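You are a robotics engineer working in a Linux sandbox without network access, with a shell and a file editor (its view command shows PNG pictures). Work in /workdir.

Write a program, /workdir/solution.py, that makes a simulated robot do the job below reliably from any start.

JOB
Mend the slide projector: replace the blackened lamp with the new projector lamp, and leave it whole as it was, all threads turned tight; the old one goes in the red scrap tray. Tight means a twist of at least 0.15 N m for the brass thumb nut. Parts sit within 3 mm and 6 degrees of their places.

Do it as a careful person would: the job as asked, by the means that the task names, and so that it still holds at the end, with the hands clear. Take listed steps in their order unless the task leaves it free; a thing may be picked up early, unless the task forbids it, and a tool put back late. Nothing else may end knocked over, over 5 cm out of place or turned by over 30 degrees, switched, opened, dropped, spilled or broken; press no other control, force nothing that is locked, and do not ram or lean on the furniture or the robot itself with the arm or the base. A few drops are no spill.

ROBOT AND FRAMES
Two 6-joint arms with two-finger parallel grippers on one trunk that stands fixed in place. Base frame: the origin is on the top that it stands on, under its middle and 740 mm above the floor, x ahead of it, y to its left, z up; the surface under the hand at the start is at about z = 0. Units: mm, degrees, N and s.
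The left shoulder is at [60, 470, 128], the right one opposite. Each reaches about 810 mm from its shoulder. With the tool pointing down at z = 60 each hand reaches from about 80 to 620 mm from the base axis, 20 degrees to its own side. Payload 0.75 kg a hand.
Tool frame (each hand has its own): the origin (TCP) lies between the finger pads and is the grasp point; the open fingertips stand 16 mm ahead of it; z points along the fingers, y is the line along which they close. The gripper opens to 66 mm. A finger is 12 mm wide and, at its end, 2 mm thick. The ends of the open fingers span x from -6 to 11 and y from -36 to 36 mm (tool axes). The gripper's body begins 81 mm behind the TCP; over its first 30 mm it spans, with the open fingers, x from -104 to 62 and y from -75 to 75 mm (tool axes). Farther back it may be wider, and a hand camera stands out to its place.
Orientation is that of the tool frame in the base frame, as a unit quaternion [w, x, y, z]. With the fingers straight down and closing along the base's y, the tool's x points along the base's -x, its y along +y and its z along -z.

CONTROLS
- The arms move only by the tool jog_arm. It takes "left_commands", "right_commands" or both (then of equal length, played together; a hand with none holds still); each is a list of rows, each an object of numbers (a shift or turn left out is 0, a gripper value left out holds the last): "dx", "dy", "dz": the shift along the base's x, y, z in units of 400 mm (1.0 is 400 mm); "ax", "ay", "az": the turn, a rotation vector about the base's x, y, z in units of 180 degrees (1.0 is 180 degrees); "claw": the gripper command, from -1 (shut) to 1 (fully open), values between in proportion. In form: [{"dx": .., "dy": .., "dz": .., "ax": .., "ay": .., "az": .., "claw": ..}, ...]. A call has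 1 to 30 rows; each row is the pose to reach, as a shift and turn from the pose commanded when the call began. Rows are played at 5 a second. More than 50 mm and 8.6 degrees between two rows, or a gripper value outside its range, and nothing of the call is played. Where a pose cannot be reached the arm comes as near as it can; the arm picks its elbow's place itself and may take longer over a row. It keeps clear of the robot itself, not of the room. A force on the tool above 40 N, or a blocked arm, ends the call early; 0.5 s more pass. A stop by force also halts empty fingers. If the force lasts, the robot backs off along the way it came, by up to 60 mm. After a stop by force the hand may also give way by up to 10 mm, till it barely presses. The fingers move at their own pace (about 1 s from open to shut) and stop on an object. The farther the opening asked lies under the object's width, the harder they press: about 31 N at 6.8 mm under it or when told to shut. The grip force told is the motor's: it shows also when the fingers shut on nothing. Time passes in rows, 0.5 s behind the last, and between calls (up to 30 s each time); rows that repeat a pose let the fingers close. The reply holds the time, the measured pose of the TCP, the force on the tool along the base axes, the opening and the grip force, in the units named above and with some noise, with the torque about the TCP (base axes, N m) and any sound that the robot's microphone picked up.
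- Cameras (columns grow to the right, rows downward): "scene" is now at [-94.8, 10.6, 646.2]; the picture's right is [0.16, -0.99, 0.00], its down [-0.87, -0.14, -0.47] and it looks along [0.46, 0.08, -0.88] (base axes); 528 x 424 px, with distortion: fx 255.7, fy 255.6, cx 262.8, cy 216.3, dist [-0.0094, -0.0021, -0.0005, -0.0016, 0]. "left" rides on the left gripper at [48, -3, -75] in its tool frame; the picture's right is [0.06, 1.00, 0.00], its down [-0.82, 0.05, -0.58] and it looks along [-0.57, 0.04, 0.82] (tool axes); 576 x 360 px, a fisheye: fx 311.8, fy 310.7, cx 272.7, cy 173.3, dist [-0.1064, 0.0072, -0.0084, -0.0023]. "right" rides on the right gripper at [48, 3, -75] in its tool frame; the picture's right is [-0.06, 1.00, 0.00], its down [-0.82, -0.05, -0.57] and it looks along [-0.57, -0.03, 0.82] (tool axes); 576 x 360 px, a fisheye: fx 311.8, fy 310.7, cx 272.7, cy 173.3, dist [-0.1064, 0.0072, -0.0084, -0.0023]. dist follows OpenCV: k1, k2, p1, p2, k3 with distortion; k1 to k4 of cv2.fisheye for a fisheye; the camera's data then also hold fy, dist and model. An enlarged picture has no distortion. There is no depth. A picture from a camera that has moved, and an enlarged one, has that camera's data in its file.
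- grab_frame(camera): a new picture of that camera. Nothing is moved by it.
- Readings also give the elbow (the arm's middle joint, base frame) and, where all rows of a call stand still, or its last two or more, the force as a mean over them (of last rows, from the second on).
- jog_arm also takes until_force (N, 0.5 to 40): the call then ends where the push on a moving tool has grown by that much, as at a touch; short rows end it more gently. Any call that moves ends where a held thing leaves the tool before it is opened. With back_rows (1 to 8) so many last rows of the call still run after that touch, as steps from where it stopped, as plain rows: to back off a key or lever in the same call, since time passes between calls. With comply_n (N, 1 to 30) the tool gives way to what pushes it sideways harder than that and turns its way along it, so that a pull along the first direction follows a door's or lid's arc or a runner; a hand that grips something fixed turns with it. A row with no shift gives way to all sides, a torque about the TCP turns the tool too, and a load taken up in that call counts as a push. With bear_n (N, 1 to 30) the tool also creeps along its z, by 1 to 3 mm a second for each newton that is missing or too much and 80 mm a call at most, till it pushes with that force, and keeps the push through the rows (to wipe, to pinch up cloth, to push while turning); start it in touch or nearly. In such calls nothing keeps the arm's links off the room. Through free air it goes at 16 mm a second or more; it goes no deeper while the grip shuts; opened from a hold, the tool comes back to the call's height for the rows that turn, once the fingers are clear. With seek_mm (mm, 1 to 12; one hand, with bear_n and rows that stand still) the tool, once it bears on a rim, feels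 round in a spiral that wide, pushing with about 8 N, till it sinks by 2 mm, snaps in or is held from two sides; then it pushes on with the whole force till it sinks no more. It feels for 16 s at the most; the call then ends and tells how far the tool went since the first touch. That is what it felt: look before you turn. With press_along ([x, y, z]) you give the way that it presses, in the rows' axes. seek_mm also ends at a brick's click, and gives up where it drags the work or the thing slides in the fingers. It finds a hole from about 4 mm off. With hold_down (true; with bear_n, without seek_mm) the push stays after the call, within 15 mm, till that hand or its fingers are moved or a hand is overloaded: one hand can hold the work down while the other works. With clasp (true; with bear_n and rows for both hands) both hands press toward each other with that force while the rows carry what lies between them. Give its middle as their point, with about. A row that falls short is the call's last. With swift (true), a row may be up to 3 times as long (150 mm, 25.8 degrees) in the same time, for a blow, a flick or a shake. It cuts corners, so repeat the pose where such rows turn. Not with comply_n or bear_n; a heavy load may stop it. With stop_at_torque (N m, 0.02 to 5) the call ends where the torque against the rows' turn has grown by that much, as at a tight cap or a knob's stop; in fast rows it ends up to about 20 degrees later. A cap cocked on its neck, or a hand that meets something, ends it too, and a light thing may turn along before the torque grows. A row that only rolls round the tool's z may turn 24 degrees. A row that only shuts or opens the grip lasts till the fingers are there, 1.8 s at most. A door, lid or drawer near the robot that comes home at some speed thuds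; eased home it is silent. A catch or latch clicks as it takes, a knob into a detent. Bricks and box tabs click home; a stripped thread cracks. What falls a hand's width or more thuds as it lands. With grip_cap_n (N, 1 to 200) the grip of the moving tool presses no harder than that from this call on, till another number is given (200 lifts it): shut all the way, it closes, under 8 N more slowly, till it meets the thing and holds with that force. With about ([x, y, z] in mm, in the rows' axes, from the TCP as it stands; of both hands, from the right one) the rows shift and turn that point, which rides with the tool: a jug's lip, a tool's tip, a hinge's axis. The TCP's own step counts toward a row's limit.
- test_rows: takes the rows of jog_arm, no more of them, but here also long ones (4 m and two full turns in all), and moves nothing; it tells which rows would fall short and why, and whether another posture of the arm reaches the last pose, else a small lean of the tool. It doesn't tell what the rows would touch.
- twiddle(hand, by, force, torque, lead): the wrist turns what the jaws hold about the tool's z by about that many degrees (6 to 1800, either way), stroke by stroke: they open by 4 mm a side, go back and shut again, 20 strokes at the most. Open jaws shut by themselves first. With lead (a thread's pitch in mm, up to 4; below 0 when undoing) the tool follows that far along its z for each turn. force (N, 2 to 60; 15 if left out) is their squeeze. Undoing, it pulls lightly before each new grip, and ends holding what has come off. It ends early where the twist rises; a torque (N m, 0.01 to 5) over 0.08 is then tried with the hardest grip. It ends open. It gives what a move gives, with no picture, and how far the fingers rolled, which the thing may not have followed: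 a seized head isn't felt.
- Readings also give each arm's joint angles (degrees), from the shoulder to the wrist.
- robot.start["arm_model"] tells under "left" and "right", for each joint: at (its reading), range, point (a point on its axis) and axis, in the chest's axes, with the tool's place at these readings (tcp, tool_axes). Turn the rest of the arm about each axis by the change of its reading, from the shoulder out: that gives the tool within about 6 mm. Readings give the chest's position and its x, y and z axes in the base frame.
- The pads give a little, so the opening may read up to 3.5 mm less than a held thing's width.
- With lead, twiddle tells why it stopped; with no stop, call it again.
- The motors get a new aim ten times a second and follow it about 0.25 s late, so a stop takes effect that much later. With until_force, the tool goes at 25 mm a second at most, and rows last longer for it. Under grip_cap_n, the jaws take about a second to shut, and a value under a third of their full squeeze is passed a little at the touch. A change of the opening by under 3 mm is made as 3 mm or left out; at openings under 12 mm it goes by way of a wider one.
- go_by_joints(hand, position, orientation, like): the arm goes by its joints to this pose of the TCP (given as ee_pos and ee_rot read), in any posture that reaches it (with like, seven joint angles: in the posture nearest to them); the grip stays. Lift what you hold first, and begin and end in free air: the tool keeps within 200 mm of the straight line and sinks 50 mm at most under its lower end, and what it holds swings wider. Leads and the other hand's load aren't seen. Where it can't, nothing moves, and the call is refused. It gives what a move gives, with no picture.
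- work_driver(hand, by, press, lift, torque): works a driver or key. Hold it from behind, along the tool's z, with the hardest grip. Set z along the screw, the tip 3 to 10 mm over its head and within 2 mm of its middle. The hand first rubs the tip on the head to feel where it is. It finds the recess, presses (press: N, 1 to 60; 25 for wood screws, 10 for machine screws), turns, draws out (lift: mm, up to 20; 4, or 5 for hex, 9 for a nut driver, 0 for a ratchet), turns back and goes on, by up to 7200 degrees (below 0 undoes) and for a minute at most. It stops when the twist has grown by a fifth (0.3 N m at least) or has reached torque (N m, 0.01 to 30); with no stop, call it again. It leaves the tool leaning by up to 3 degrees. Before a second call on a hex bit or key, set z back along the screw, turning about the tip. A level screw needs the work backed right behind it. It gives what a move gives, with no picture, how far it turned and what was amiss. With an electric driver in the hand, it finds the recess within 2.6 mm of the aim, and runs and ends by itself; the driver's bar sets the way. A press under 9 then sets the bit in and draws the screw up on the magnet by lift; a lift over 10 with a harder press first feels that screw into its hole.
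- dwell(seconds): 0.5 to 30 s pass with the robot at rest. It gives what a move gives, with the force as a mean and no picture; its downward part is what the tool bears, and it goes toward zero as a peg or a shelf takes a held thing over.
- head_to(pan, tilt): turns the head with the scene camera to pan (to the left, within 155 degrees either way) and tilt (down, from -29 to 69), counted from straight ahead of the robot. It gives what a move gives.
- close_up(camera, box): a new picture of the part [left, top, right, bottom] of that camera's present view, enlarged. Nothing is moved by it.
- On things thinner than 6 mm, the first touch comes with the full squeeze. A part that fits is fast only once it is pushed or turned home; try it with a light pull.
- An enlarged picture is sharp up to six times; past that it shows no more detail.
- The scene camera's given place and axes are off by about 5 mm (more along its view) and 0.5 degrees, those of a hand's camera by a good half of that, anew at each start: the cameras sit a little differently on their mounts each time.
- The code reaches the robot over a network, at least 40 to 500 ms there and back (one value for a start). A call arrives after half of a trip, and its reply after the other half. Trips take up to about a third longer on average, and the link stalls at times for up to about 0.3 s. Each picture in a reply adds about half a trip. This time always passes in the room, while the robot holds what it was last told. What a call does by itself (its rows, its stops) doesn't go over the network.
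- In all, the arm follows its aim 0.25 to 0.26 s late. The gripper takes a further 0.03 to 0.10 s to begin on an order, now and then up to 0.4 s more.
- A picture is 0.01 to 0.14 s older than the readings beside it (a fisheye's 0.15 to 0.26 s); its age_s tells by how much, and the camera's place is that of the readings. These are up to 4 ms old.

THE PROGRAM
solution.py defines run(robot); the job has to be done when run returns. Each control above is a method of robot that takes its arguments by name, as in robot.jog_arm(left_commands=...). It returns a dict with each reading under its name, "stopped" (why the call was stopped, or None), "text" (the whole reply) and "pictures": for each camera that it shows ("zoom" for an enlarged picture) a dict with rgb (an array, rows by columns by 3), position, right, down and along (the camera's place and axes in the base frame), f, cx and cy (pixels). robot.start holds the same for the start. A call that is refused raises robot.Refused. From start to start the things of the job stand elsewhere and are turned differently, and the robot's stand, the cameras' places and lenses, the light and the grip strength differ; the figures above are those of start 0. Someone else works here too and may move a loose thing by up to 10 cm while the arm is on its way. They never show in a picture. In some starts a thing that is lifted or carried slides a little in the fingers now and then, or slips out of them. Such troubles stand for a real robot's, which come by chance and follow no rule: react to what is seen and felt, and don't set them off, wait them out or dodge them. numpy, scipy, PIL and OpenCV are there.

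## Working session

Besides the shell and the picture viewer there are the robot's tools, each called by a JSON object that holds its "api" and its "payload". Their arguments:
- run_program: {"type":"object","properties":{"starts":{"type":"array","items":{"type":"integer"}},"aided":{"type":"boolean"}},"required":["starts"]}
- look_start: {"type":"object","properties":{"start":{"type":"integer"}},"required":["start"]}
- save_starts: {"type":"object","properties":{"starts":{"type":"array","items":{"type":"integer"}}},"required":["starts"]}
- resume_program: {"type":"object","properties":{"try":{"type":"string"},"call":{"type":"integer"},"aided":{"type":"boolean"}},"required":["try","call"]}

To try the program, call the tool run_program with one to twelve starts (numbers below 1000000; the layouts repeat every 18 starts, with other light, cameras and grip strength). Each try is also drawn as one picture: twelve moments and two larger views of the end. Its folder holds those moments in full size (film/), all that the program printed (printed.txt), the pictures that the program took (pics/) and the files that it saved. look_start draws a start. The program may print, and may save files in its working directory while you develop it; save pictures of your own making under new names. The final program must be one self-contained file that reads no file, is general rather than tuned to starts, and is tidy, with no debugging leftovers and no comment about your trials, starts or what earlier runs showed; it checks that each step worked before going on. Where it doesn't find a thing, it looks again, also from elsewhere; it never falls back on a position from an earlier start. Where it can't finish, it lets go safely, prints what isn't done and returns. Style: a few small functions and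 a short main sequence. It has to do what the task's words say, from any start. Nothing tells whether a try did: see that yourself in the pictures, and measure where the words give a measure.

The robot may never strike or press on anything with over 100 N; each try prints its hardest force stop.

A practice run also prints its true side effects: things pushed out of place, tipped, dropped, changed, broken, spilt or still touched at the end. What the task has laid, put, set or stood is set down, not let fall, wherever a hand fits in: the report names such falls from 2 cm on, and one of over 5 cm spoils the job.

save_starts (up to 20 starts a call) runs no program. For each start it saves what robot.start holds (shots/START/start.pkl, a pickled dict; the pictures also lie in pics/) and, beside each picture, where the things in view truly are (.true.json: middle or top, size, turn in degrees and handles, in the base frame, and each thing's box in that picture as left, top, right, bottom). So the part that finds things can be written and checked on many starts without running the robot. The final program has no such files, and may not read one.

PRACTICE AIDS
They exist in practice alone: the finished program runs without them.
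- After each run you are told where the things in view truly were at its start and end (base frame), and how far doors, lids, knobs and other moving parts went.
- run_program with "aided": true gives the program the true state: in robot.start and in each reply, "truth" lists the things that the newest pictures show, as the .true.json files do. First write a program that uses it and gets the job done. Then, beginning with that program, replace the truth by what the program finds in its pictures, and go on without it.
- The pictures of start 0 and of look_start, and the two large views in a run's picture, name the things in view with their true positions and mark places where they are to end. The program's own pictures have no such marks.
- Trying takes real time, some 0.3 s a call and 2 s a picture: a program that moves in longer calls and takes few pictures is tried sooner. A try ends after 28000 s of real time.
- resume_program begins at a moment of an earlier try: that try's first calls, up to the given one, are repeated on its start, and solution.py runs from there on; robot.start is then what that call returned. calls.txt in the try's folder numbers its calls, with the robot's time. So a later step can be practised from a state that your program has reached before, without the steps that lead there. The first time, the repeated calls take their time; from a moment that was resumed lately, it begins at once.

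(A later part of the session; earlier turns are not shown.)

View /workdir/runs/073_start700053/film.png

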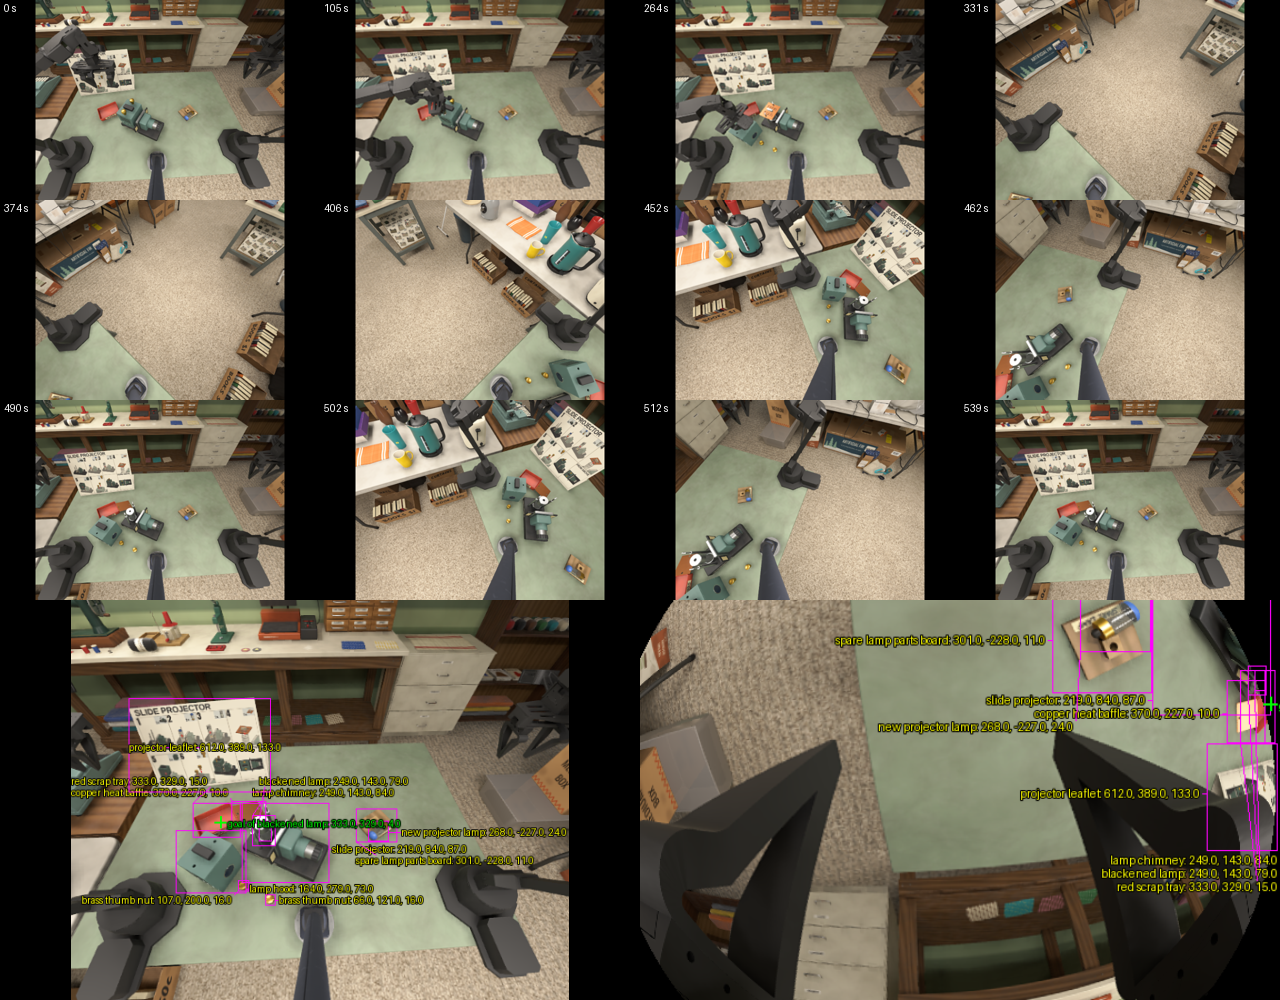

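View /workdir/pics/a.png

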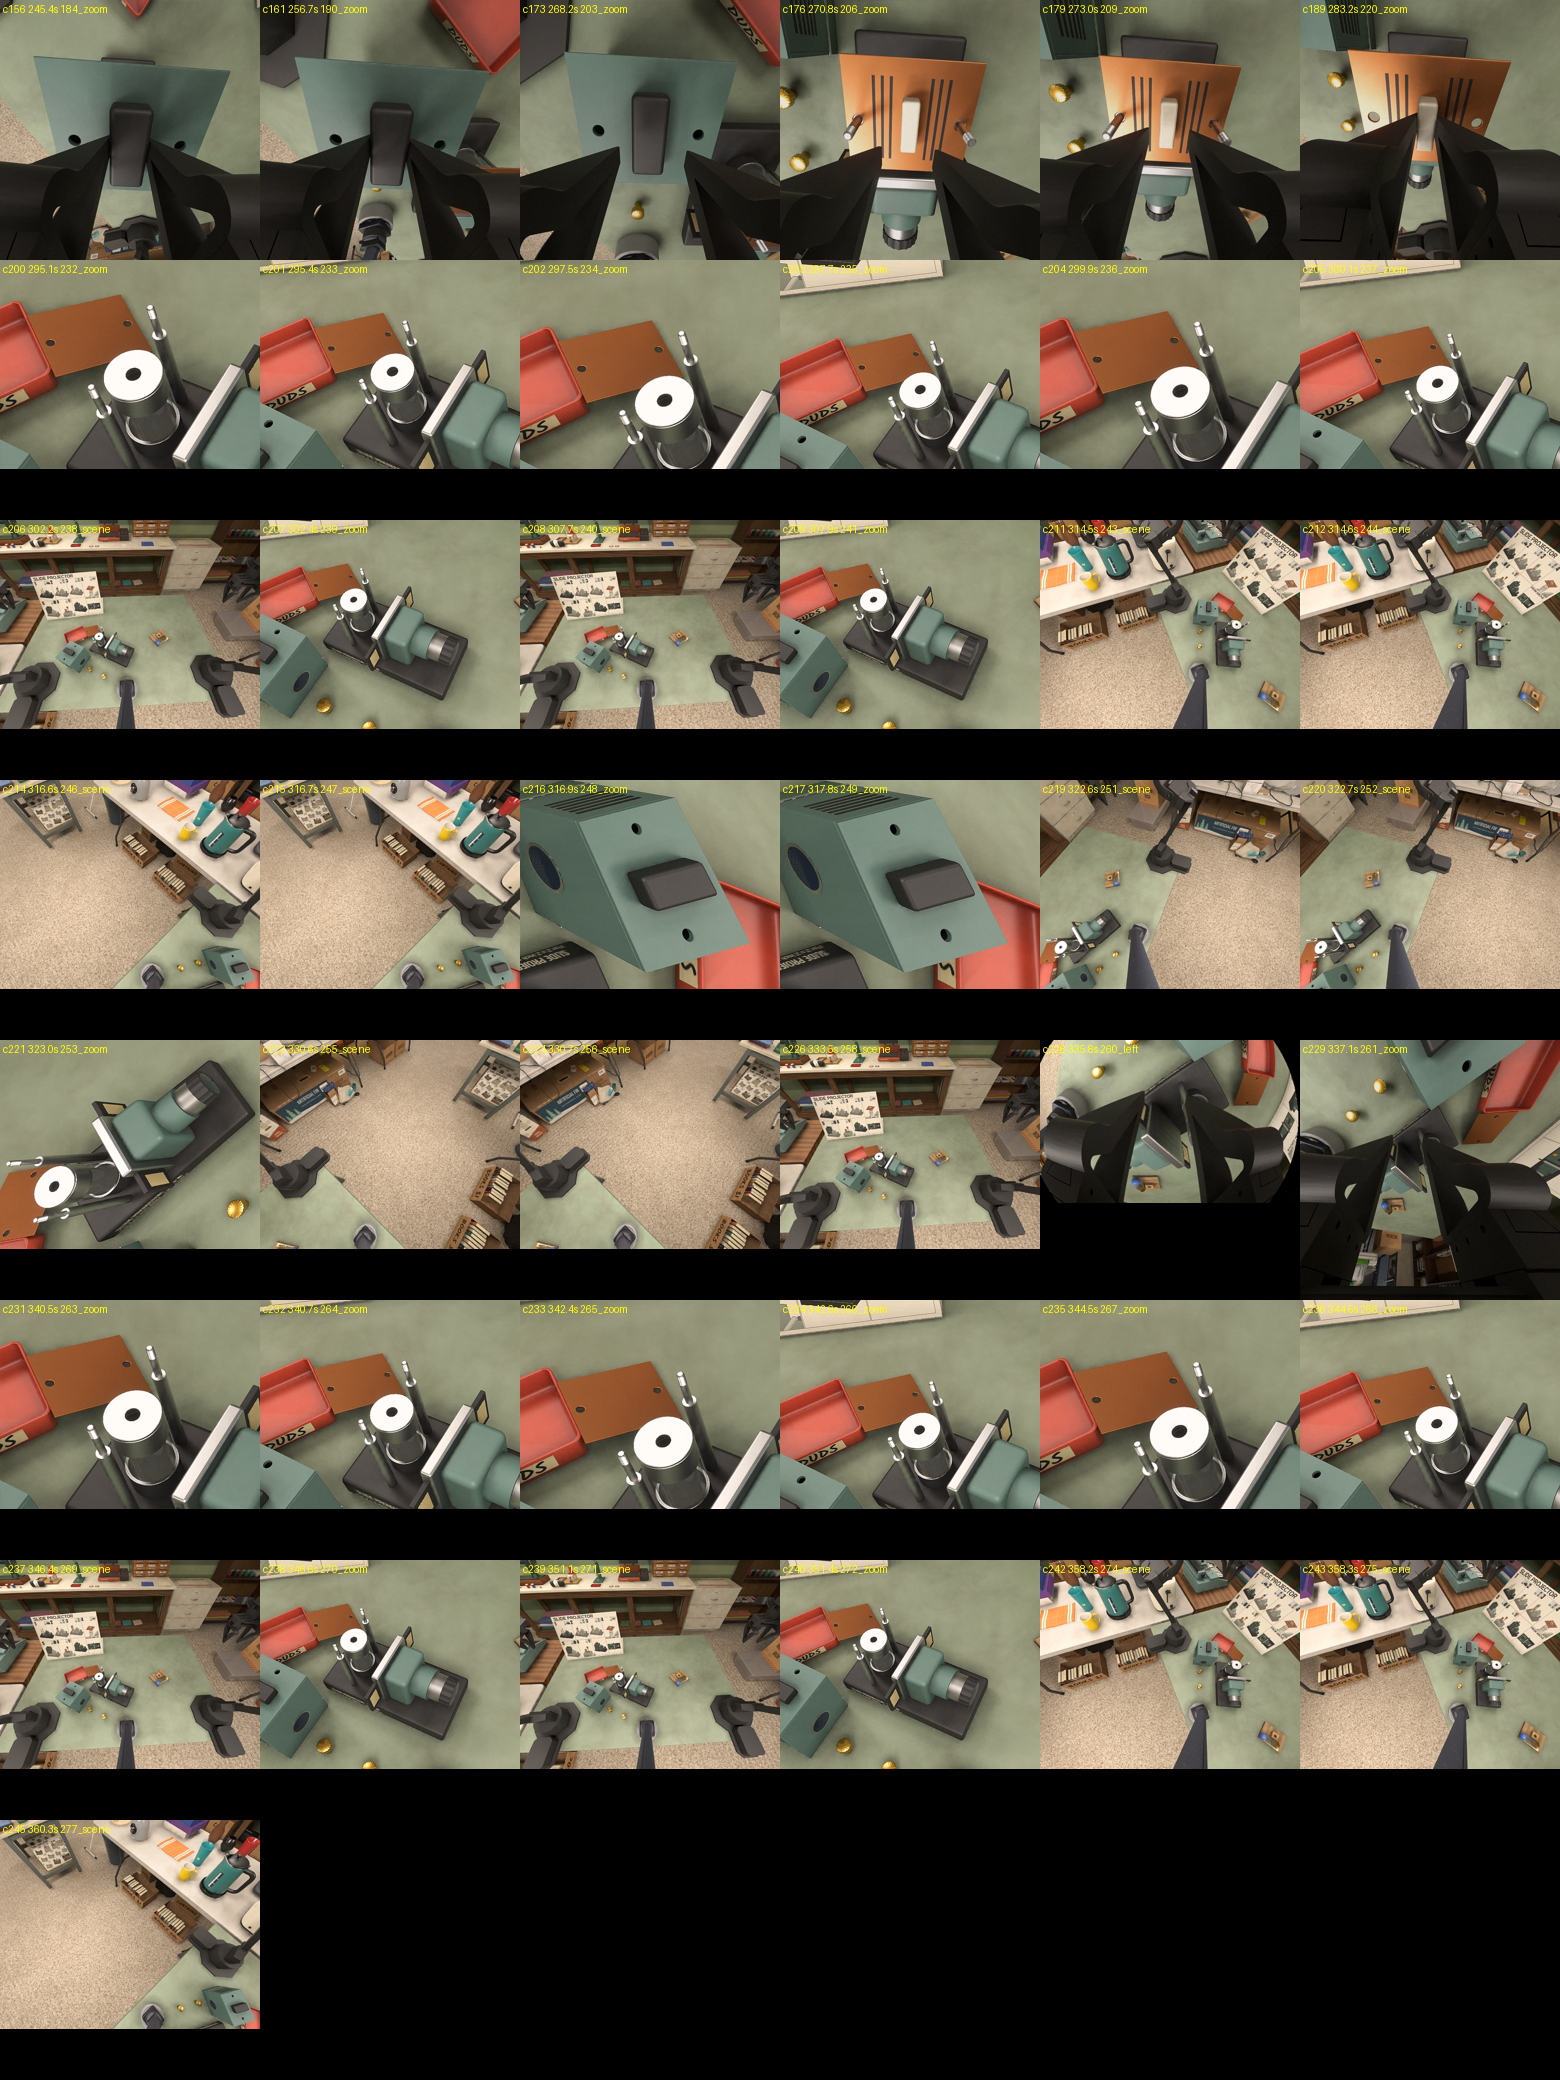

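```bash
cd /workdir && ls -la src; grep -n "def \|^class " src/*.py | cut -c1-110 | sed -n 1,260p
```

```text
total 128
drwxr-xr-x  2 agent agent  4096 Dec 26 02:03 .
drwxr-xr-x 21 agent agent  4096 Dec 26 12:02 ..
-rw-r--r--  1 agent agent  5312 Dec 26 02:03 a_geom.py
-rw-r--r--  1 agent agent 15660 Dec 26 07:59 b_fit.py
-rw-r--r--  1 agent agent  3332 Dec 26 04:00 c_kin.py
-rw-r--r--  1 agent agent 12402 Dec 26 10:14 d_shapes.py
-rw-r--r--  1 agent agent 15514 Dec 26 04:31 e_arm.py
-rw-r--r--  1 agent agent 16222 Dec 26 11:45 f_bench.py
-rw-r--r--  1 agent agent  8408 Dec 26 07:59 g_moves.py
-rw-r--r--  1 agent agent 23563 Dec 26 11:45 h_handle.py
-rw-r--r--  1 agent agent  4985 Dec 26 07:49 i_main.py
src/a_geom.py:23:def pose(p=(0, 0, 0), R=None):
src/a_geom.py:31:def rot(v):
src/a_geom.py:35:def rotvec(R):
src/a_geom.py:39:def spin(axis, angle):
src/a_geom.py:47:def flat(x, y, z=0., yaw=0.):
src/a_geom.py:51:def inv(T):
src/a_geom.py:55:def apply(T, pts):
src/a_geom.py:61:def nudge(v):
src/a_geom.py:65:def gap(A, B):
src/a_geom.py:70:def moved(T, v):
src/a_geom.py:74:def raised(T, by):
src/a_geom.py:78:def backed(T, by):
src/a_geom.py:82:def bearing(v):
src/a_geom.py:86:def wrap(a, period=360.):
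src/a_geom.py:90:def unit(v):
src/a_geom.py:95:def norm(v):
src/a_geom.py:101:class View:
src/a_geom.py:104:    def __init__(self, pic):
src/a_geom.py:114:    def pixels(self, q):
src/a_geom.py:133:    def rays(self, uv):
src/a_geom.py:146:    def inside(self, uv, margin=0):
src/a_geom.py:151:    def tones(self):
src/a_geom.py:159:    def hues(self):
src/b_fit.py:5:class Solid:
src/b_fit.py:8:    def __init__(self, pts, tint=None, sharp=40., hides=True, shows=True):
src/b_fit.py:23:    def edges(self, eye):
src/b_fit.py:27:    def span(self, eye, rays):
src/b_fit.py:35:class Mark:
src/b_fit.py:39:    def __init__(self, pts, normal):
src/b_fit.py:44:    def edges(self, eye):
src/b_fit.py:48:def box(x, y, z, round_=0., **kw):
src/b_fit.py:57:def ring(r, h, at=(0, 0), axis='z', n=32):
src/b_fit.py:63:def lathe(profile, at=(0, 0), axis='z', n=32, **kw):
src/b_fit.py:68:def hidden(things, q):
src/b_fit.py:84:def outline(view, things, used, step):
src/b_fit.py:113:def placed(rows, poses, ahead=0.):
src/b_fit.py:119:def across(view, rows, poses, reach):
src/b_fit.py:136:def match(view, rows, poses, spread):
src/b_fit.py:151:class Fit:
src/b_fit.py:157:    def __init__(self, view, scene, spread, used, x, steps):
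src/b_fit.py:175:    def misses(self, x):
src/b_fit.py:179:    def share(self, thing=None, px=1.2):
src/b_fit.py:185:def shifts(view, things, used, reach, most=4):
src/b_fit.py:206:def first_guesses(spread, slid):
src/b_fit.py:222:def table_hue(view):
src/b_fit.py:237:def tinted(view, table, tint):
src/b_fit.py:251:def paint(view, scene, value=lambda piece: 1):
src/b_fit.py:262:def on_level(view, uv, z):
src/b_fit.py:268:def guesses(view, table, thing, parts, others, rests, likely):
src/b_fit.py:297:def slide(drawn, maps):
src/c_kin.py:5:def wrist_keeps_bent(a, b):
src/c_kin.py:10:class Chain:
src/c_kin.py:13:    def __init__(self, start, side):
src/c_kin.py:23:    def links(self, q):
src/c_kin.py:32:    def tool(self, q):
src/c_kin.py:35:    def rises(self, q):
src/c_kin.py:40:    def postures(self, goal):
src/c_kin.py:56:    def solve(self, goal, near):
src/c_kin.py:59:    def near(self, goal, q):
src/d_shapes.py:12:class Shape:
src/d_shapes.py:15:    def __init__(self, pieces, boxes=None):
src/d_shapes.py:22:    def distance(self, pts):
src/d_shapes.py:31:class Thing(Shape):
src/d_shapes.py:39:    def __init__(self, name, pieces, tint, period, rests=(np.eye(4),), boxes=None,
src/d_shapes.py:48:    def now(self):
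src/d_shapes.py:51:    def put_at(self, T, on):
src/d_shapes.py:54:    def middle(self):
src/d_shapes.py:57:    def resting(self, place, yaw, rest):
src/d_shapes.py:61:    def settled(self, T):
src/d_shapes.py:67:    def upright(self):
src/d_shapes.py:70:    def lowest(self):
src/d_shapes.py:73:    def on_table(self):
src/d_shapes.py:77:def bounds(pieces):
src/d_shapes.py:81:def skin(low, high, step=16):
src/d_shapes.py:88:def blocks(*spans, around=()):
src/d_shapes.py:94:def from_above(depth, width, yaws, tilts=(0,), tips=TIPS):
src/d_shapes.py:100:def from_side(places, past, tilts, flips=(180, 0)):
src/d_shapes.py:108:def under_edge(half, yaws):
src/d_shapes.py:114:def tipped(angle, height):
src/d_shapes.py:118:def touching(thing, T):
src/d_shapes.py:123:def rounded(x, y, r, z):
src/d_shapes.py:129:def make_projector():
src/d_shapes.py:140:def make_nut(y):
src/d_shapes.py:149:def make_hood():
src/d_shapes.py:153:    def by_handle(depth, tilts, tips=TIPS):
src/d_shapes.py:162:def make_baffle():
src/d_shapes.py:175:def make_chimney():
src/d_shapes.py:186:def make_lamp(name, dome):
src/d_shapes.py:197:def make_tray():
src/d_shapes.py:205:def make_board():
src/d_shapes.py:213:def make_finger(side):
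src/e_arm.py:5:class Trouble(Exception):
src/e_arm.py:9:def lose(thing):
src/e_arm.py:15:class Belief:
src/e_arm.py:18:    def __init__(self, **spreads):
src/e_arm.py:23:    def __getitem__(self, name):
src/e_arm.py:26:    def slopes(self, names, f, x):
src/e_arm.py:34:    def learn(self, names, f, noise):
src/e_arm.py:44:    def loosen(self, name, spread):
src/e_arm.py:48:def enlarged(robot, camera, lens, T, point, radius):
src/e_arm.py:57:class Head:
src/e_arm.py:61:    def __init__(self, robot, belief):
src/e_arm.py:64:    def turn(self, pan, tilt):
src/e_arm.py:68:    def placed(self, view):
src/e_arm.py:74:    def wide(self):
src/e_arm.py:77:    def picture(self, point, radius):
src/e_arm.py:82:class Lag:
src/e_arm.py:87:    def __init__(self, chain):
src/e_arm.py:92:    def terms(self, q, load, sign):
src/e_arm.py:96:    def __call__(self, q, load, sign):
src/e_arm.py:99:    def learn(self, q, load, sign, lag):
src/e_arm.py:109:class Arm:
src/e_arm.py:114:    def __init__(self, robot, side, belief):
src/e_arm.py:125:    def take_in(self, reply):
src/e_arm.py:133:    def set_reading(self, T):
src/e_arm.py:136:    def load(self):
src/e_arm.py:139:    def links(self, q, x=None, load=None):
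src/e_arm.py:146:    def now(self):
src/e_arm.py:149:    def camera(self, x=None):
src/e_arm.py:153:    def shapes(self, q=None, width=None):
src/e_arm.py:160:    def joints_for(self, goal, q):
src/e_arm.py:168:    def posture(self, goal, near=None):
src/e_arm.py:177:    def postures(self, goals):
src/e_arm.py:188:    def call(self, name, aim, **arguments):
src/e_arm.py:200:    def aimed(self):
src/e_arm.py:204:    def rows(self, steps, width=None, **options):
src/e_arm.py:211:    def jaws(self, width, **options):
src/e_arm.py:214:    def go(self, goal, pace=25.):
src/e_arm.py:227:    def adapt(self):
src/e_arm.py:231:    def settle(self, goal, within=0.6, point=TIPS, tries=5):
src/e_arm.py:239:    def feel(self, goal, way, give, beyond=0., step=2.5):
src/e_arm.py:252:    def press(self, force):
src/e_arm.py:257:    def swing(self, end):
src/e_arm.py:273:    def by_joints(self, end):
src/e_arm.py:284:    def carry(self, end):
src/e_arm.py:293:    def roll(self, by, ahead, width, **options):
src/e_arm.py:298:    def twist(self, by):
src/e_arm.py:306:    def grasp(self, thing, width):
src/e_arm.py:316:    def release(self, onto):
src/e_arm.py:323:    def placed(self, view):
src/e_arm.py:331:    def wide(self):
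src/e_arm.py:334:    def picture(self, point, radius):
src/f_bench.py:11:class Bench:
src/f_bench.py:14:    def __init__(self, robot):
src/f_bench.py:31:    def known(self):
src/f_bench.py:34:    def other(self, arm):
src/f_bench.py:37:    def shown_on(self, thing):
src/f_bench.py:41:    def robot_in(self, view, eye):
src/f_bench.py:46:    def scene(self, view, eye, without=()):
src/f_bench.py:49:    def fit(self, view, eye, loose, camera=np.full(6, 1e-3), slides=0):
src/f_bench.py:59:        def poses(x):
src/f_bench.py:62:        def scene(x):
src/f_bench.py:66:        def slid(x, most):
src/f_bench.py:79:    def play_of(self, thing, eye, doubt):
src/f_bench.py:90:    def look(self, eye, thing, doubt=3., view=None):
src/f_bench.py:101:    def sight(self, eye, part=None, doubt=1.5, radius=75):
src/f_bench.py:128:    def learn_from(self, eye, view, fit):
src/f_bench.py:133:        def miss(x, p):
src/f_bench.py:139:    def learn(self, names, miss, noise):
src/f_bench.py:145:    def sight_fingers(self, arm):
src/f_bench.py:147:        def scene(x):
src/f_bench.py:160:    def may_be_at(self, thing, near, level, point):
src/f_bench.py:169:    def ledges(self):
src/f_bench.py:173:    def in_view(self, view, eye, thing):
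src/f_bench.py:179:    def by_colours(self, view, eye, thing, ledge, likely):
src/f_bench.py:189:    def spot(self, eye, thing, near=None, view=None, ledge=None):
src/f_bench.py:217:    def bare_in(self, view, eye):
src/f_bench.py:227:    def map_table(self, view):
src/f_bench.py:235:    def mend_map(self, arm, thing):
src/f_bench.py:243:    def on_map(values, pts):
src/f_bench.py:246:    def clearance(self, pts, shapes, walls=True):
src/f_bench.py:256:    def obstacles(self, arm, skip=()):
src/f_bench.py:259:    def room(self, *what):
src/f_bench.py:262:    def rooms(self, arm, qs, width=None, skip=(), other=None):
src/g_moves.py:10:def way(bench, arm, end, want, trials):
src/g_moves.py:15:    def clear(a, b):
src/g_moves.py:40:def swing(bench, arm, end):
src/g_moves.py:55:def reach(bench, arm, goal, q):
src/g_moves.py:64:def rest(bench, arm):
src/g_moves.py:69:def draw_back(bench):
src/g_moves.py:74:def choose(options, rate, what, spare=0):
src/g_moves.py:88:def rate_path(bench, arm, goals, width=None, skip=(), other=None):
src/g_moves.py:97:def facing(arm, point, roll, tilt, far):
src/g_moves.py:103:def peer(bench, arm, point, far, rolls=(0, -60, 60, -120, 120), least=0):
src/g_moves.py:105:    def rate(T):
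src/g_moves.py:115:def nearest_arm(bench, point):
src/g_moves.py:119:def look_round(bench, thing):
src/g_moves.py:131:def find(bench, thing, arm=None):
src/g_moves.py:157:def find_again(bench, thing):
src/g_moves.py:174:def calibrate(bench, arm):
src/g_moves.py:187:def survey(bench):
src/h_handle.py:9:def turned(holds, angles):
src/h_handle.py:14:def by_top(thing):
src/h_handle.py:19:def by_foot(thing):
src/h_handle.py:24:def top_is_free(lamp):
src/h_handle.py:29:def centre(thing, hold):
src/h_handle.py:35:def square(thing):
src/h_handle.py:43:def check_hold(bench, arm):
src/h_handle.py:58:def best_hold(bench, arm, thing, holds, lift, at=None, other=None):
src/h_handle.py:60:    def rate(hold):
src/h_handle.py:67:def suited(thing, holds, turns, slants):
src/h_handle.py:75:def usual_holds(thing):
src/h_handle.py:79:def odd_holds(thing):
src/h_handle.py:83:def measure(bench, arm, thing, doubt):
src/h_handle.py:93:def approach(bench, arm, thing, holds_for, lift):
src/h_handle.py:114:def scoop(arm, plate, hold):
src/h_handle.py:125:def grip(bench, arm, thing, holds_for, lift):
src/h_handle.py:142:def pick(bench, arm, thing, holds_for=usual_holds):
src/h_handle.py:153:def lift_out(bench, arm, lift):
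src/h_handle.py:163:def let_go(arm, onto):
src/h_handle.py:170:def best_place(bench, arm, thing, in_hand, places):
src/h_handle.py:172:    def rate(place):
src/h_handle.py:181:def put(bench, arm, places, beyond=16):
src/h_handle.py:196:def check(bench, arm, thing, doubt):
src/h_handle.py:202:def look_over(bench, arm, thing):
src/h_handle.py:208:def leaning(lamp, in_hand, lean, turn):
src/h_handle.py:213:def laid(bench, thing):
src/h_handle.py:223:def next_arm(bench, thing):
src/h_handle.py:230:def takeable(bench, thing, place):
src/h_handle.py:239:def bare_spots(bench, near, arms, radius, shapes):
src/h_handle.py:249:def parking(bench, arm, shared):
src/h_handle.py:265:def park(bench, arm, shared=False):
src/h_handle.py:271:def meeting(bench, giver, holds):
src/h_handle.py:277:    def rate(at):
src/h_handle.py:295:def hand_over(bench, giver, holds):
src/h_handle.py:315:def can_take(bench, arm, thing, holds_for=usual_holds):
src/h_handle.py:320:def pick_up(bench, thing):
src/h_handle.py:335:def fetch(bench, thing):
src/h_handle.py:353:def tray_places(bench, lamp, in_hand, leans):
src/h_handle.py:359:def reserve(bench):
src/h_handle.py:368:def scrap(bench, arm):
src/h_handle.py:377:def in_tray(bench, thing):
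src/h_handle.py:383:def seat_pose(bench, part, turn, height=0.):
src/h_handle.py:388:def work_in(bench, arm, goal):
src/h_handle.py:399:def best_turn(bench, arm, holds):
src/h_handle.py:401:    def rate(turn):
src/h_handle.py:410:def can_fit(bench, arm):
src/h_handle.py:417:def lower_in(bench, arm, holds):
src/h_handle.py:436:def snap_in(arm):
src/h_handle.py:444:def seat(bench, arm):
src/h_handle.py:460:def misfit(bench, arm, part):
src/h_handle.py:474:def strokes(bench, arm, nut):
src/h_handle.py:476:    def rate(hold):
src/h_handle.py:490:def onto_nut(bench, arm, nut, hold):
src/h_handle.py:503:def spin_nut(arm, nut, by, **options):
src/h_handle.py:513:def unscrew(bench, arm, nut):
src/h_handle.py:533:def screw_on(bench, arm, nut):
src/h_handle.py:556:def tighten(arm, most):
src/i_main.py:5:def lifts_by(bench, part, hold):
src/i_main.py:12:def prepare(bench):
src/i_main.py:19:def take_off(bench, part):
src/i_main.py:28:def throw_out(bench, lamp, can_wait=False):
src/i_main.py:47:def put_on(bench, part):
src/i_main.py:63:def steps_of(bench):
src/i_main.py:74:def withdraw(arm):
src/i_main.py:86:def back_off(bench, arm):
src/i_main.py:95:def recover(bench):
src/i_main.py:105:def attempt(bench, step, arguments, tries=7):
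src/i_main.py:120:def give_up(bench):
src/i_main.py:130:def run(robot):
```

```bash
cd /workdir && sed -n 1,235p src/f_bench.py; sed -n 100,215p src/g_moves.py
```

```text
# ---------------------------------------------------------------- the bench: seeing

CELL, CORNER = 10., np.array([-400., -800.])        # the map of the table
CELLS = np.moveaxis(np.mgrid[:120, :160, :1], 0, -1)[:, :, 0] * CELL + (*CORNER, 0)
TALL = 280.                                         # height taken for anything large that is not known
SURE = 0.65                                         # share of its outline by which a thing counts as seen


class Bench:
    """The table with its things, the robot's eyes and arms, and what is known of them."""

    def __init__(self, robot):
        self.belief = Belief(left=Arm.spread, right=Arm.spread, head=Head.spread, projector=np.array([30, 30, 10]))
        self.robot, self.head = robot, Head(robot, self.belief)
        self.arms = [Arm(robot, side, self.belief) for side in ('left', 'right')]
        self.projector, self.tray, self.board = make_projector(), make_tray(), make_board()
        self.nuts = [make_nut(-38), make_nut(38)]
        self.hood, self.baffle, self.chimney = make_hood(), make_baffle(), make_chimney()
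        self.old, self.new = make_lamp('old lamp', 'dark'), make_lamp('new lamp', 'blue')
        parts = [*self.nuts, self.hood, self.baffle, self.chimney, self.old]
        for part in parts:
            part.on, part.T = self.projector, part.seat
        self.things = [self.projector, *parts, self.new, self.tray, self.board]
        self.stand = [(POLE, np.eye(4))] + [(FOOT, pose(arm.chain.shoulder)) for arm in self.arms]
        self.main = self.arms[0]            # the arm that works at the projector
        self.bare = self.to_wall = None     # maps of the table
        self.reserved = []                  # room that is kept free when parts are set down

    def known(self):
        return [t for t in self.things if (t.on if isinstance(t.on, Thing) else t).T is not None]

    def other(self, arm):
        return self.arms[arm is self.arms[0]]

    def shown_on(self, thing):
        """The parts on a thing, but for those under the hood."""
        return [t for t in ([*self.nuts, self.hood] if self.hood.on is thing else self.things) if t.on is thing]

    def robot_in(self, view, eye):
        """The robot's own pieces, as that eye sees them."""
        shapes = self.stand + [s for arm in self.arms for s in arm.shapes()[:2 if arm is eye else 5]]
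        return [(shape.pieces, inv(view.T) @ T) for shape, T in shapes]

    def scene(self, view, eye, without=()):
        return [(t.pieces, inv(view.T) @ t.now()) for t in self.known() if t not in without] + self.robot_in(view, eye)

    def fit(self, view, eye, loose, camera=np.full(6, 1e-3), slides=0):
        """Fit the camera and things, loose = {thing: (frame, spread)}, each about its frame; the first thing leads.

        slides: the reach, in mm, of a search beforehand. Returns the fit, how well it went, and the things' poses."""
        things, frames = list(loose), [frame for frame, _ in loose.values()]
        before, rest = [inv(frame) @ t.now() for t, frame in zip(things, frames)], self.scene(view, eye, things)
        spread, used = np.concatenate([camera] + [s for _, s in loose.values()]), range(len(things))
        middle, camera_loose = apply(inv(view.T), things[0].middle()), camera[3] > 0.1
        px = view.f[0] / norm(middle)

        def poses(x):
            return [frame @ nudge(v) @ T for frame, v, T in zip(frames, x[6:].reshape(-1, 6), before)]

        def scene(x):
            fixed, free = inv(view.T), inv(view.T @ nudge(x[:6]))
            return [(t.pieces, (fixed if t.on is eye else free) @ T) for t, T in zip(things, poses(x))] + rest

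        def slid(x, most):
            for turn in shifts(view, scene(x), used, int(np.clip(slides * px, 8, 130)), most):
                way = frames[0][:3, :3].T @ view.T[:3, :3] @ (rot(turn).T @ middle - middle)
                yield x + np.r_[np.zeros(3), turn * camera_loose, way * (not camera_loose), np.zeros(len(x) - 9)]

        steps, best = (max(2.2 * px, 8), max(1.4 * px, 6), 5, 3, 2, 1.5, 1.5), (-1, None)
        for i, x in enumerate(first_guesses(spread, slid if slides else None)):
            fit = Fit(view, scene, spread, used, x, steps)
            best = max(best, (fit.share(px=max(1.2, 0.35 * px)), fit), key=lambda b: b[0])
            if best[0] > 0.85 - 0.03 * i:
                break
        return best[1], best[0], poses(best[1].x)

    def play_of(self, thing, eye, doubt):
        """The frame about which a thing may be off, and by how much."""
        if thing.on is eye:
            swivel = 1 if thing in self.nuts else doubt + 4
            return eye.now() @ pose(TIPS), np.array([doubt + 1.5, 0.5, doubt + 1.5, 1, swivel, 1.5])
        if isinstance(thing.on, Arm):
            return pose(thing.middle()), np.array([doubt, doubt, doubt, 1.5, 1.5, 1.5])
        tilt = 1.5 if thing.on is None and thing.upright() else 4
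        height = min(doubt, 1.5 if thing in self.nuts and thing.on is None else 4)
        return pose(thing.middle()), np.array([doubt, doubt, height, tilt, tilt, 1 + doubt / 2])

    def look(self, eye, thing, doubt=3., view=None):
        """Measure a thing that is within about `doubt` mm of where it is thought to be. Returns how well it is seen."""
        view = view or eye.picture(thing.middle(), norm(thing.size) / 2 + 4 + 1.5 * doubt)
        loose = {t: self.play_of(thing, eye, doubt) for t in [thing] + self.shown_on(thing)}
        _, share, poses = self.fit(view, eye, loose, slides=2.5 * doubt * (doubt > 2))
        if share < SURE + 0.1 and doubt < 5:
            return self.look(eye, thing, 7.)
        if share > SURE:
            thing.put_at(poses[0], thing.on)
        return share

    def sight(self, eye, part=None, doubt=1.5, radius=75):
        """Measure the eye against the projector, and with it the thing in its hand and the given part."""
        projector, shown = self.projector, self.hood if self.hood.on is eye else part
        view = eye.picture(shown.middle() if shown else apply(projector.now(), (20, 0, 115)),
                           radius + 2 * doubt + 25 * (self.hood.on is eye))
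        loose = {projector: (projector.now(), np.full(6, 1e-3))}
        for t in self.known():
            if t is part or t.on is eye:
                loose[t] = self.play_of(t, eye, 1.5 if t.on is eye else 3.)
            elif t in self.shown_on(projector):
                loose[t] = t.now(), np.array([0.4, 0.4, 0.3, 0.15, 0.15, 0.4])
        fit, share, poses = self.fit(view, eye, loose, np.repeat([1.6, 0.45], 3) * doubt, 4 * doubt * (doubt > 2))
        if share < (0.7 if doubt < 8 else 0.6):
            if doubt > 8:
                lose(projector)
            if eye.held:
                self.look(eye, eye.held, 7.)
            return self.sight(eye, part, 9., radius + 20)
        for k, (t, T) in enumerate(zip(loose, poses)):
            if (t is part or t.on is eye) and fit.share(k, 2) > 0.6:
                t.put_at(T, t.on)
            elif t is part:
                lose(t)
        self.belief.loosen('projector', np.array([0.15, 0.15, 0.05]) * (100 if doubt > 8 else 1))
        self.belief.loosen(eye.side, 0.03 * (np.arange(len(eye.spread)) < 6))
        self.learn_from(eye, view, fit)

    def learn_from(self, eye, view, fit):
        """Share out between the eye and the projector's place how far the camera was off in a fit."""
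        place = self.projector.now()
        seen = inv(view.T @ nudge(fit.x[:6])) @ place

        def miss(x, p):
            d = seen @ inv(place @ flat(p[0], p[1], 0, p[2])) @ view.pose(x)
            return np.r_[d[:3, 3], rotvec(d)]

        self.learn((eye.side, 'projector'), miss, fit.cov[:6, :6] + np.diag([0.15] * 3 + [0.04] * 3) ** 2)

    def learn(self, names, miss, noise):
        self.belief.learn(names, miss, noise)
        x, y, yaw = self.belief['projector']
        self.projector.T = self.projector.T @ flat(x, y, 0, yaw)
        self.belief.x[self.belief.part['projector']] = 0

    def sight_fingers(self, arm):
        """Measure the camera against its own fingers."""
        def scene(x):
            tool = inv(arm.camera() @ nudge(x[:6]))
            return [(FINGERS[s].exact, tool @ pose((0, s * (arm.width + x[6]) / 2, 0))) for s in FINGERS]

        view, mount, tips = arm.picture(arm.now()[:3, 3], 38), arm.belief[arm.side][30:], apply(inv(arm.camera()), TIPS)
        turns = shifts(view, scene(np.zeros(7)), (0, 1), 70, 3)
        fits = [Fit(view, scene, [4] * 3 + [0.3] * 3 + [0.5], (0, 1), np.r_[tips - rot(turn).T @ tips, np.zeros(4)],
                    (14, 10, 7, 5, 3, 2, 2)) for turn in turns]
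        fit = max(fits, key=lambda f: f.share(px=2))
        if fit.share(px=2) > 0.8:
            noise = fit.cov[:6, :6] + np.diag([0.3] * 3 + [0.1] * 3) ** 2
            self.learn((arm.side,), lambda x: x[30:] - mount - fit.x[:6], noise)

    def may_be_at(self, thing, near, level, point):
        """Whether a point is within reach, or near a given one, and a thing can lie there on that level."""
        large = [self.projector, self.hood] + [self.board, self.tray] * (thing.period > 0)
        shapes = [(t, t.now()) for t in self.known() if t in large and thing not in (t, t.on)]
        within = norm(point) < 750 if near is None else norm((point - near)[:2]) < 170
        twins = [t for t in self.known() if t.name == thing.name and t is not thing and not t.lost]
        over, under = self.clearance(np.array([[*point[:2], level + z] for z in (7, -3)]), shapes)
        return within and over > 5 and (level == 0 or under < 0) and all(norm(t.middle() - point) > 20 for t in twins)

    def ledges(self):
        """The middles of what else a small thing may have fallen on: the hood's top and the projector's base."""
        return [apply(self.hood.now(), (0, 0, 128)), apply(self.projector.now(), (66, 0, 34))]

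    def in_view(self, view, eye, thing):
        """How many mm of a thing's edges a picture shows."""
        T = inv(view.T) @ thing.now()
        points = outline(view, [(thing.pieces, T)] + self.scene(view, eye, [thing]), [0], 5)
        return 5 * len(points) * norm(apply(T, thing.centre)) / view.f[0]

    def by_colours(self, view, eye, thing, ledge, likely):
        """Poses of a thing that suit a picture's colours. A ledge is seen enlarged; there the thing may also lean."""
        table, rests, beneath = table_hue(view), thing.rests, [self.board, self.tray]
        if ledge is not None:
            view, beneath = eye.picture(ledge, 135), [t for t in self.things if t not in self.nuts]
            rests = [raised(T, ledge[2]) for T in (*rests, *[touching(thing, spin(1, lean)) for lean in (45, 125)])]
        others = self.scene(view, eye, [t for t in self.things if thing in (t, t.on)] + beneath)
        drawn = [(thing.pieces, np.eye(4))] + [(t.pieces, t.T) for t in self.shown_on(thing)]
        return guesses(view, table, thing, drawn, others, rests, likely)

    def spot(self, eye, thing, near=None, view=None, ledge=None):
        """Find a thing on the table, or on a ledge, by its colours, and make sure of it by its edges."""
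        likely = partial(self.may_be_at, thing, near, 0 if ledge is None else ledge[2])
        was, found, close, at, best = (thing.on, thing.T), [], None, None, 0
        for T in self.by_colours(view or eye.wide(), eye, thing, ledge, likely):
            thing.on, thing.T = None, T
            elsewhere = close is None or norm(thing.middle() - at) > 25
            if best > 0.7 and elsewhere or best > 0.85 and len(thing.rests) == 1:
                continue
            if elsewhere:
                at = thing.middle()
                close = eye.picture(at, norm(thing.size) / 2 + 25)
            share = self.look(eye, thing, 8., close)
            length = self.in_view(close, eye, thing)
            if share > SURE and length > 1.2 * norm(thing.size) and likely(thing.middle()):
                found, best = found + [((share - 0.5) * length, thing.T)], max(best, share)
        if not found:
            thing.on, thing.T = was
            return False
        _, T = max(found, key=lambda f: f[0])
        if thing.period == 180 and was[1] is not None and was[0] is None:
            T = min(T, T @ spin(2, 180), key=lambda T: norm(gap(was[1], T)[3:]))
        thing.T = flat(*T[:2, 3], 0, bearing(T[:, 0])) if thing is self.projector else T
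        self.belief.loosen('projector', np.array([4, 4, 1.5]) * (thing is self.projector))
        return True

    # -- room

    def bare_in(self, view, eye):
        """For each cell of the table: whether a picture shows it, and whether it shows it bare."""
        q = apply(inv(view.T), CELLS)
        uv = view.pixels(q)
        u, v = np.clip(uv, 0, (view.w - 1, view.h - 1)).round().astype(int).transpose(2, 0, 1)
        covered = cv2.dilate(paint(view, self.scene(view, eye)), np.ones((9, 9)))
        seen = view.inside(uv) & (q[..., 2] > 0.5 * np.linalg.norm(q, axis=2)) & (covered[v, u] == 0)
        bare = seen & (cv2.medianBlur(tinted(view, table_hue(view), 'table'), 5)[v, u] > 0.15)
        return seen, ndimage.binary_opening(bare | ~seen, iterations=3) & bare

    def map_table(self, view):
        """For each cell of the table: how far to the edge of the bare table, and to something large and unknown."""
        seen, bare = self.bare_in(view, self.head)
        other = ~bare[tuple(ndimage.distance_transform_edt(~seen, return_distances=False, return_indices=True))]
        label, _ = ndimage.label(ndimage.binary_opening(other, iterations=2, border_value=1))
        large = (label > 0) & (np.bincount(label.ravel())[label] > 500)
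        self.bare, self.to_wall = (CELL * ndimage.distance_transform_edt(m) for m in (bare, ~large))

    def mend_map(self, arm, thing):
    return flat(*point, bearing(point - arm.chain.shoulder)) @ spin(1, -tilt) @ spin(2, roll) @ DOWN @ pose(-ahead)


def peer(bench, arm, point, far, rolls=(0, -60, 60, -120, 120), least=0):
    """Bring the camera to bear on a point, from so far or farther and tilted by at least so much."""
    def rate(T):
        q = arm.posture(T)
        return None if q is None else (bench.room(arm, q) - 15, q)
    views = [facing(arm, point, roll, tilt, far + more)
             for more, tilt, roll in product((0, 40, 80, 130), range(least, 60, 12), rolls)]
    swing(bench, arm, choose(views, rate, 'look')[1])


# ---------------------------------------------------------------- getting to know the bench

def nearest_arm(bench, point):
    return min(bench.arms, key=lambda arm: norm((point - arm.chain.shoulder)[:2]))


def look_round(bench, thing):
    """Turn the head to both sides in search of a thing, and back. Tells whether it is found."""
    side = np.sign(thing.middle()[1] or 1) if thing.T is not None else 1
    found = False
    for pan in (70, 140, -70, -140):
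        if not found:
            bench.head.turn(side * pan, 68)
            found = bench.spot(bench.head, thing)
    bench.head.turn(*bench.robot.start['head pan, tilt'])
    return found


def find(bench, thing, arm=None):
    """Find a thing that lies about: from where the hand is, from the head, and then from elsewhere."""
    near = thing.middle() if thing.T is not None else None
    if arm and not arm.held and bench.spot(arm, thing, near):
        return
    empty = [arm for arm in bench.arms if not arm.held]
    for aside in (empty, bench.arms):
        for arm in aside:
            rest(bench, arm)
        if bench.spot(bench.head, thing):
            return
    small = thing.seat is not None and thing is not bench.hood
    if small and any(bench.spot(bench.head, thing, ledge=p) for p in bench.ledges()) or look_round(bench, thing):
        return
    places = [t.middle() for t in (thing, bench.board, bench.projector) if t.T is not None]
    places += [np.array([x, y, 0.]) for x in (300, 120) for y in (-250, 250)]
    for place, rolls in product(places, ((0, -40, 40), (100, -100, 140, -140))):
        arm = nearest_arm(bench, place)
        with suppress(Trouble):
            rest(bench, bench.other(arm))
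            peer(bench, arm, place * (1, 1, 0), 300, rolls)
            if not arm.held and bench.spot(arm, thing):
                return
    raise Trouble('the %s is not to be found' % thing.name)


def find_again(bench, thing):
    """Find a thing that fell or was moved: back on its seat, caught above it, or on the table."""
    last = thing.middle()
    on_table = thing.resting(last, bearing(thing.now()[:, 0]), thing.rests[0])
    if thing.seat is not None and norm((last - apply(bench.projector.now() @ thing.seat, thing.centre))[:2]) < 60:
        thing.on, thing.T = bench.projector, thing.seat
        draw_back(bench)
        for height in (0, *thing.mouths):
            thing.T = raised(thing.seat, height)
            with suppress(Trouble):
                return bench.sight(bench.head, thing)
        if bench.projector.lost and thing is not bench.hood:
            lose(bench.projector)
    thing.on, thing.T = None, on_table
    find(bench, thing)


def calibrate(bench, arm):
    """Look at the projector from several sides, to learn where hand and camera truly are."""
    arm.jaws(30)
    bench.sight_fingers(arm)
    arm.jaws(66)
    views = [((0, 30), 0, 290, 7.), ((80, 50), 0, 220, 5.), ((0, 30), 24, 220, 3.),
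             ((-80, -50), 0, 220, 3.), ((130, -130, 0), 0, 220, 3.)]
    for rolls, least, far, doubt in views:
        peer(bench, arm, apply(bench.projector.now(), (20, 0, 130)), far, rolls, least)
        bench.sight(arm, doubt=doubt, radius=0.4 * far)
    rest(bench, arm)


def survey(bench):
    """Find the projector, measure all cameras against it, and then find the rest."""
    head = bench.head
    draw_back(bench)
    view = head.wide()
    if not bench.spot(head, bench.projector, view=view):
        find(bench, bench.projector)
    bench.sight(head, doubt=4., radius=140)
    bench.map_table(view)
    bench.main = nearest_arm(bench, bench.hood.middle())
    for arm in (bench.main, bench.other(bench.main)):
        calibrate(bench, arm)
    view = head.wide()
    missing = [t for t in (bench.tray, bench.board, bench.new) if not bench.spot(head, t, view=view)]
    bench.map_table(view)
    for thing in missing:
        try:
            find(bench, thing)
        except Trouble:
            if thing is not bench.board:
                raise
```

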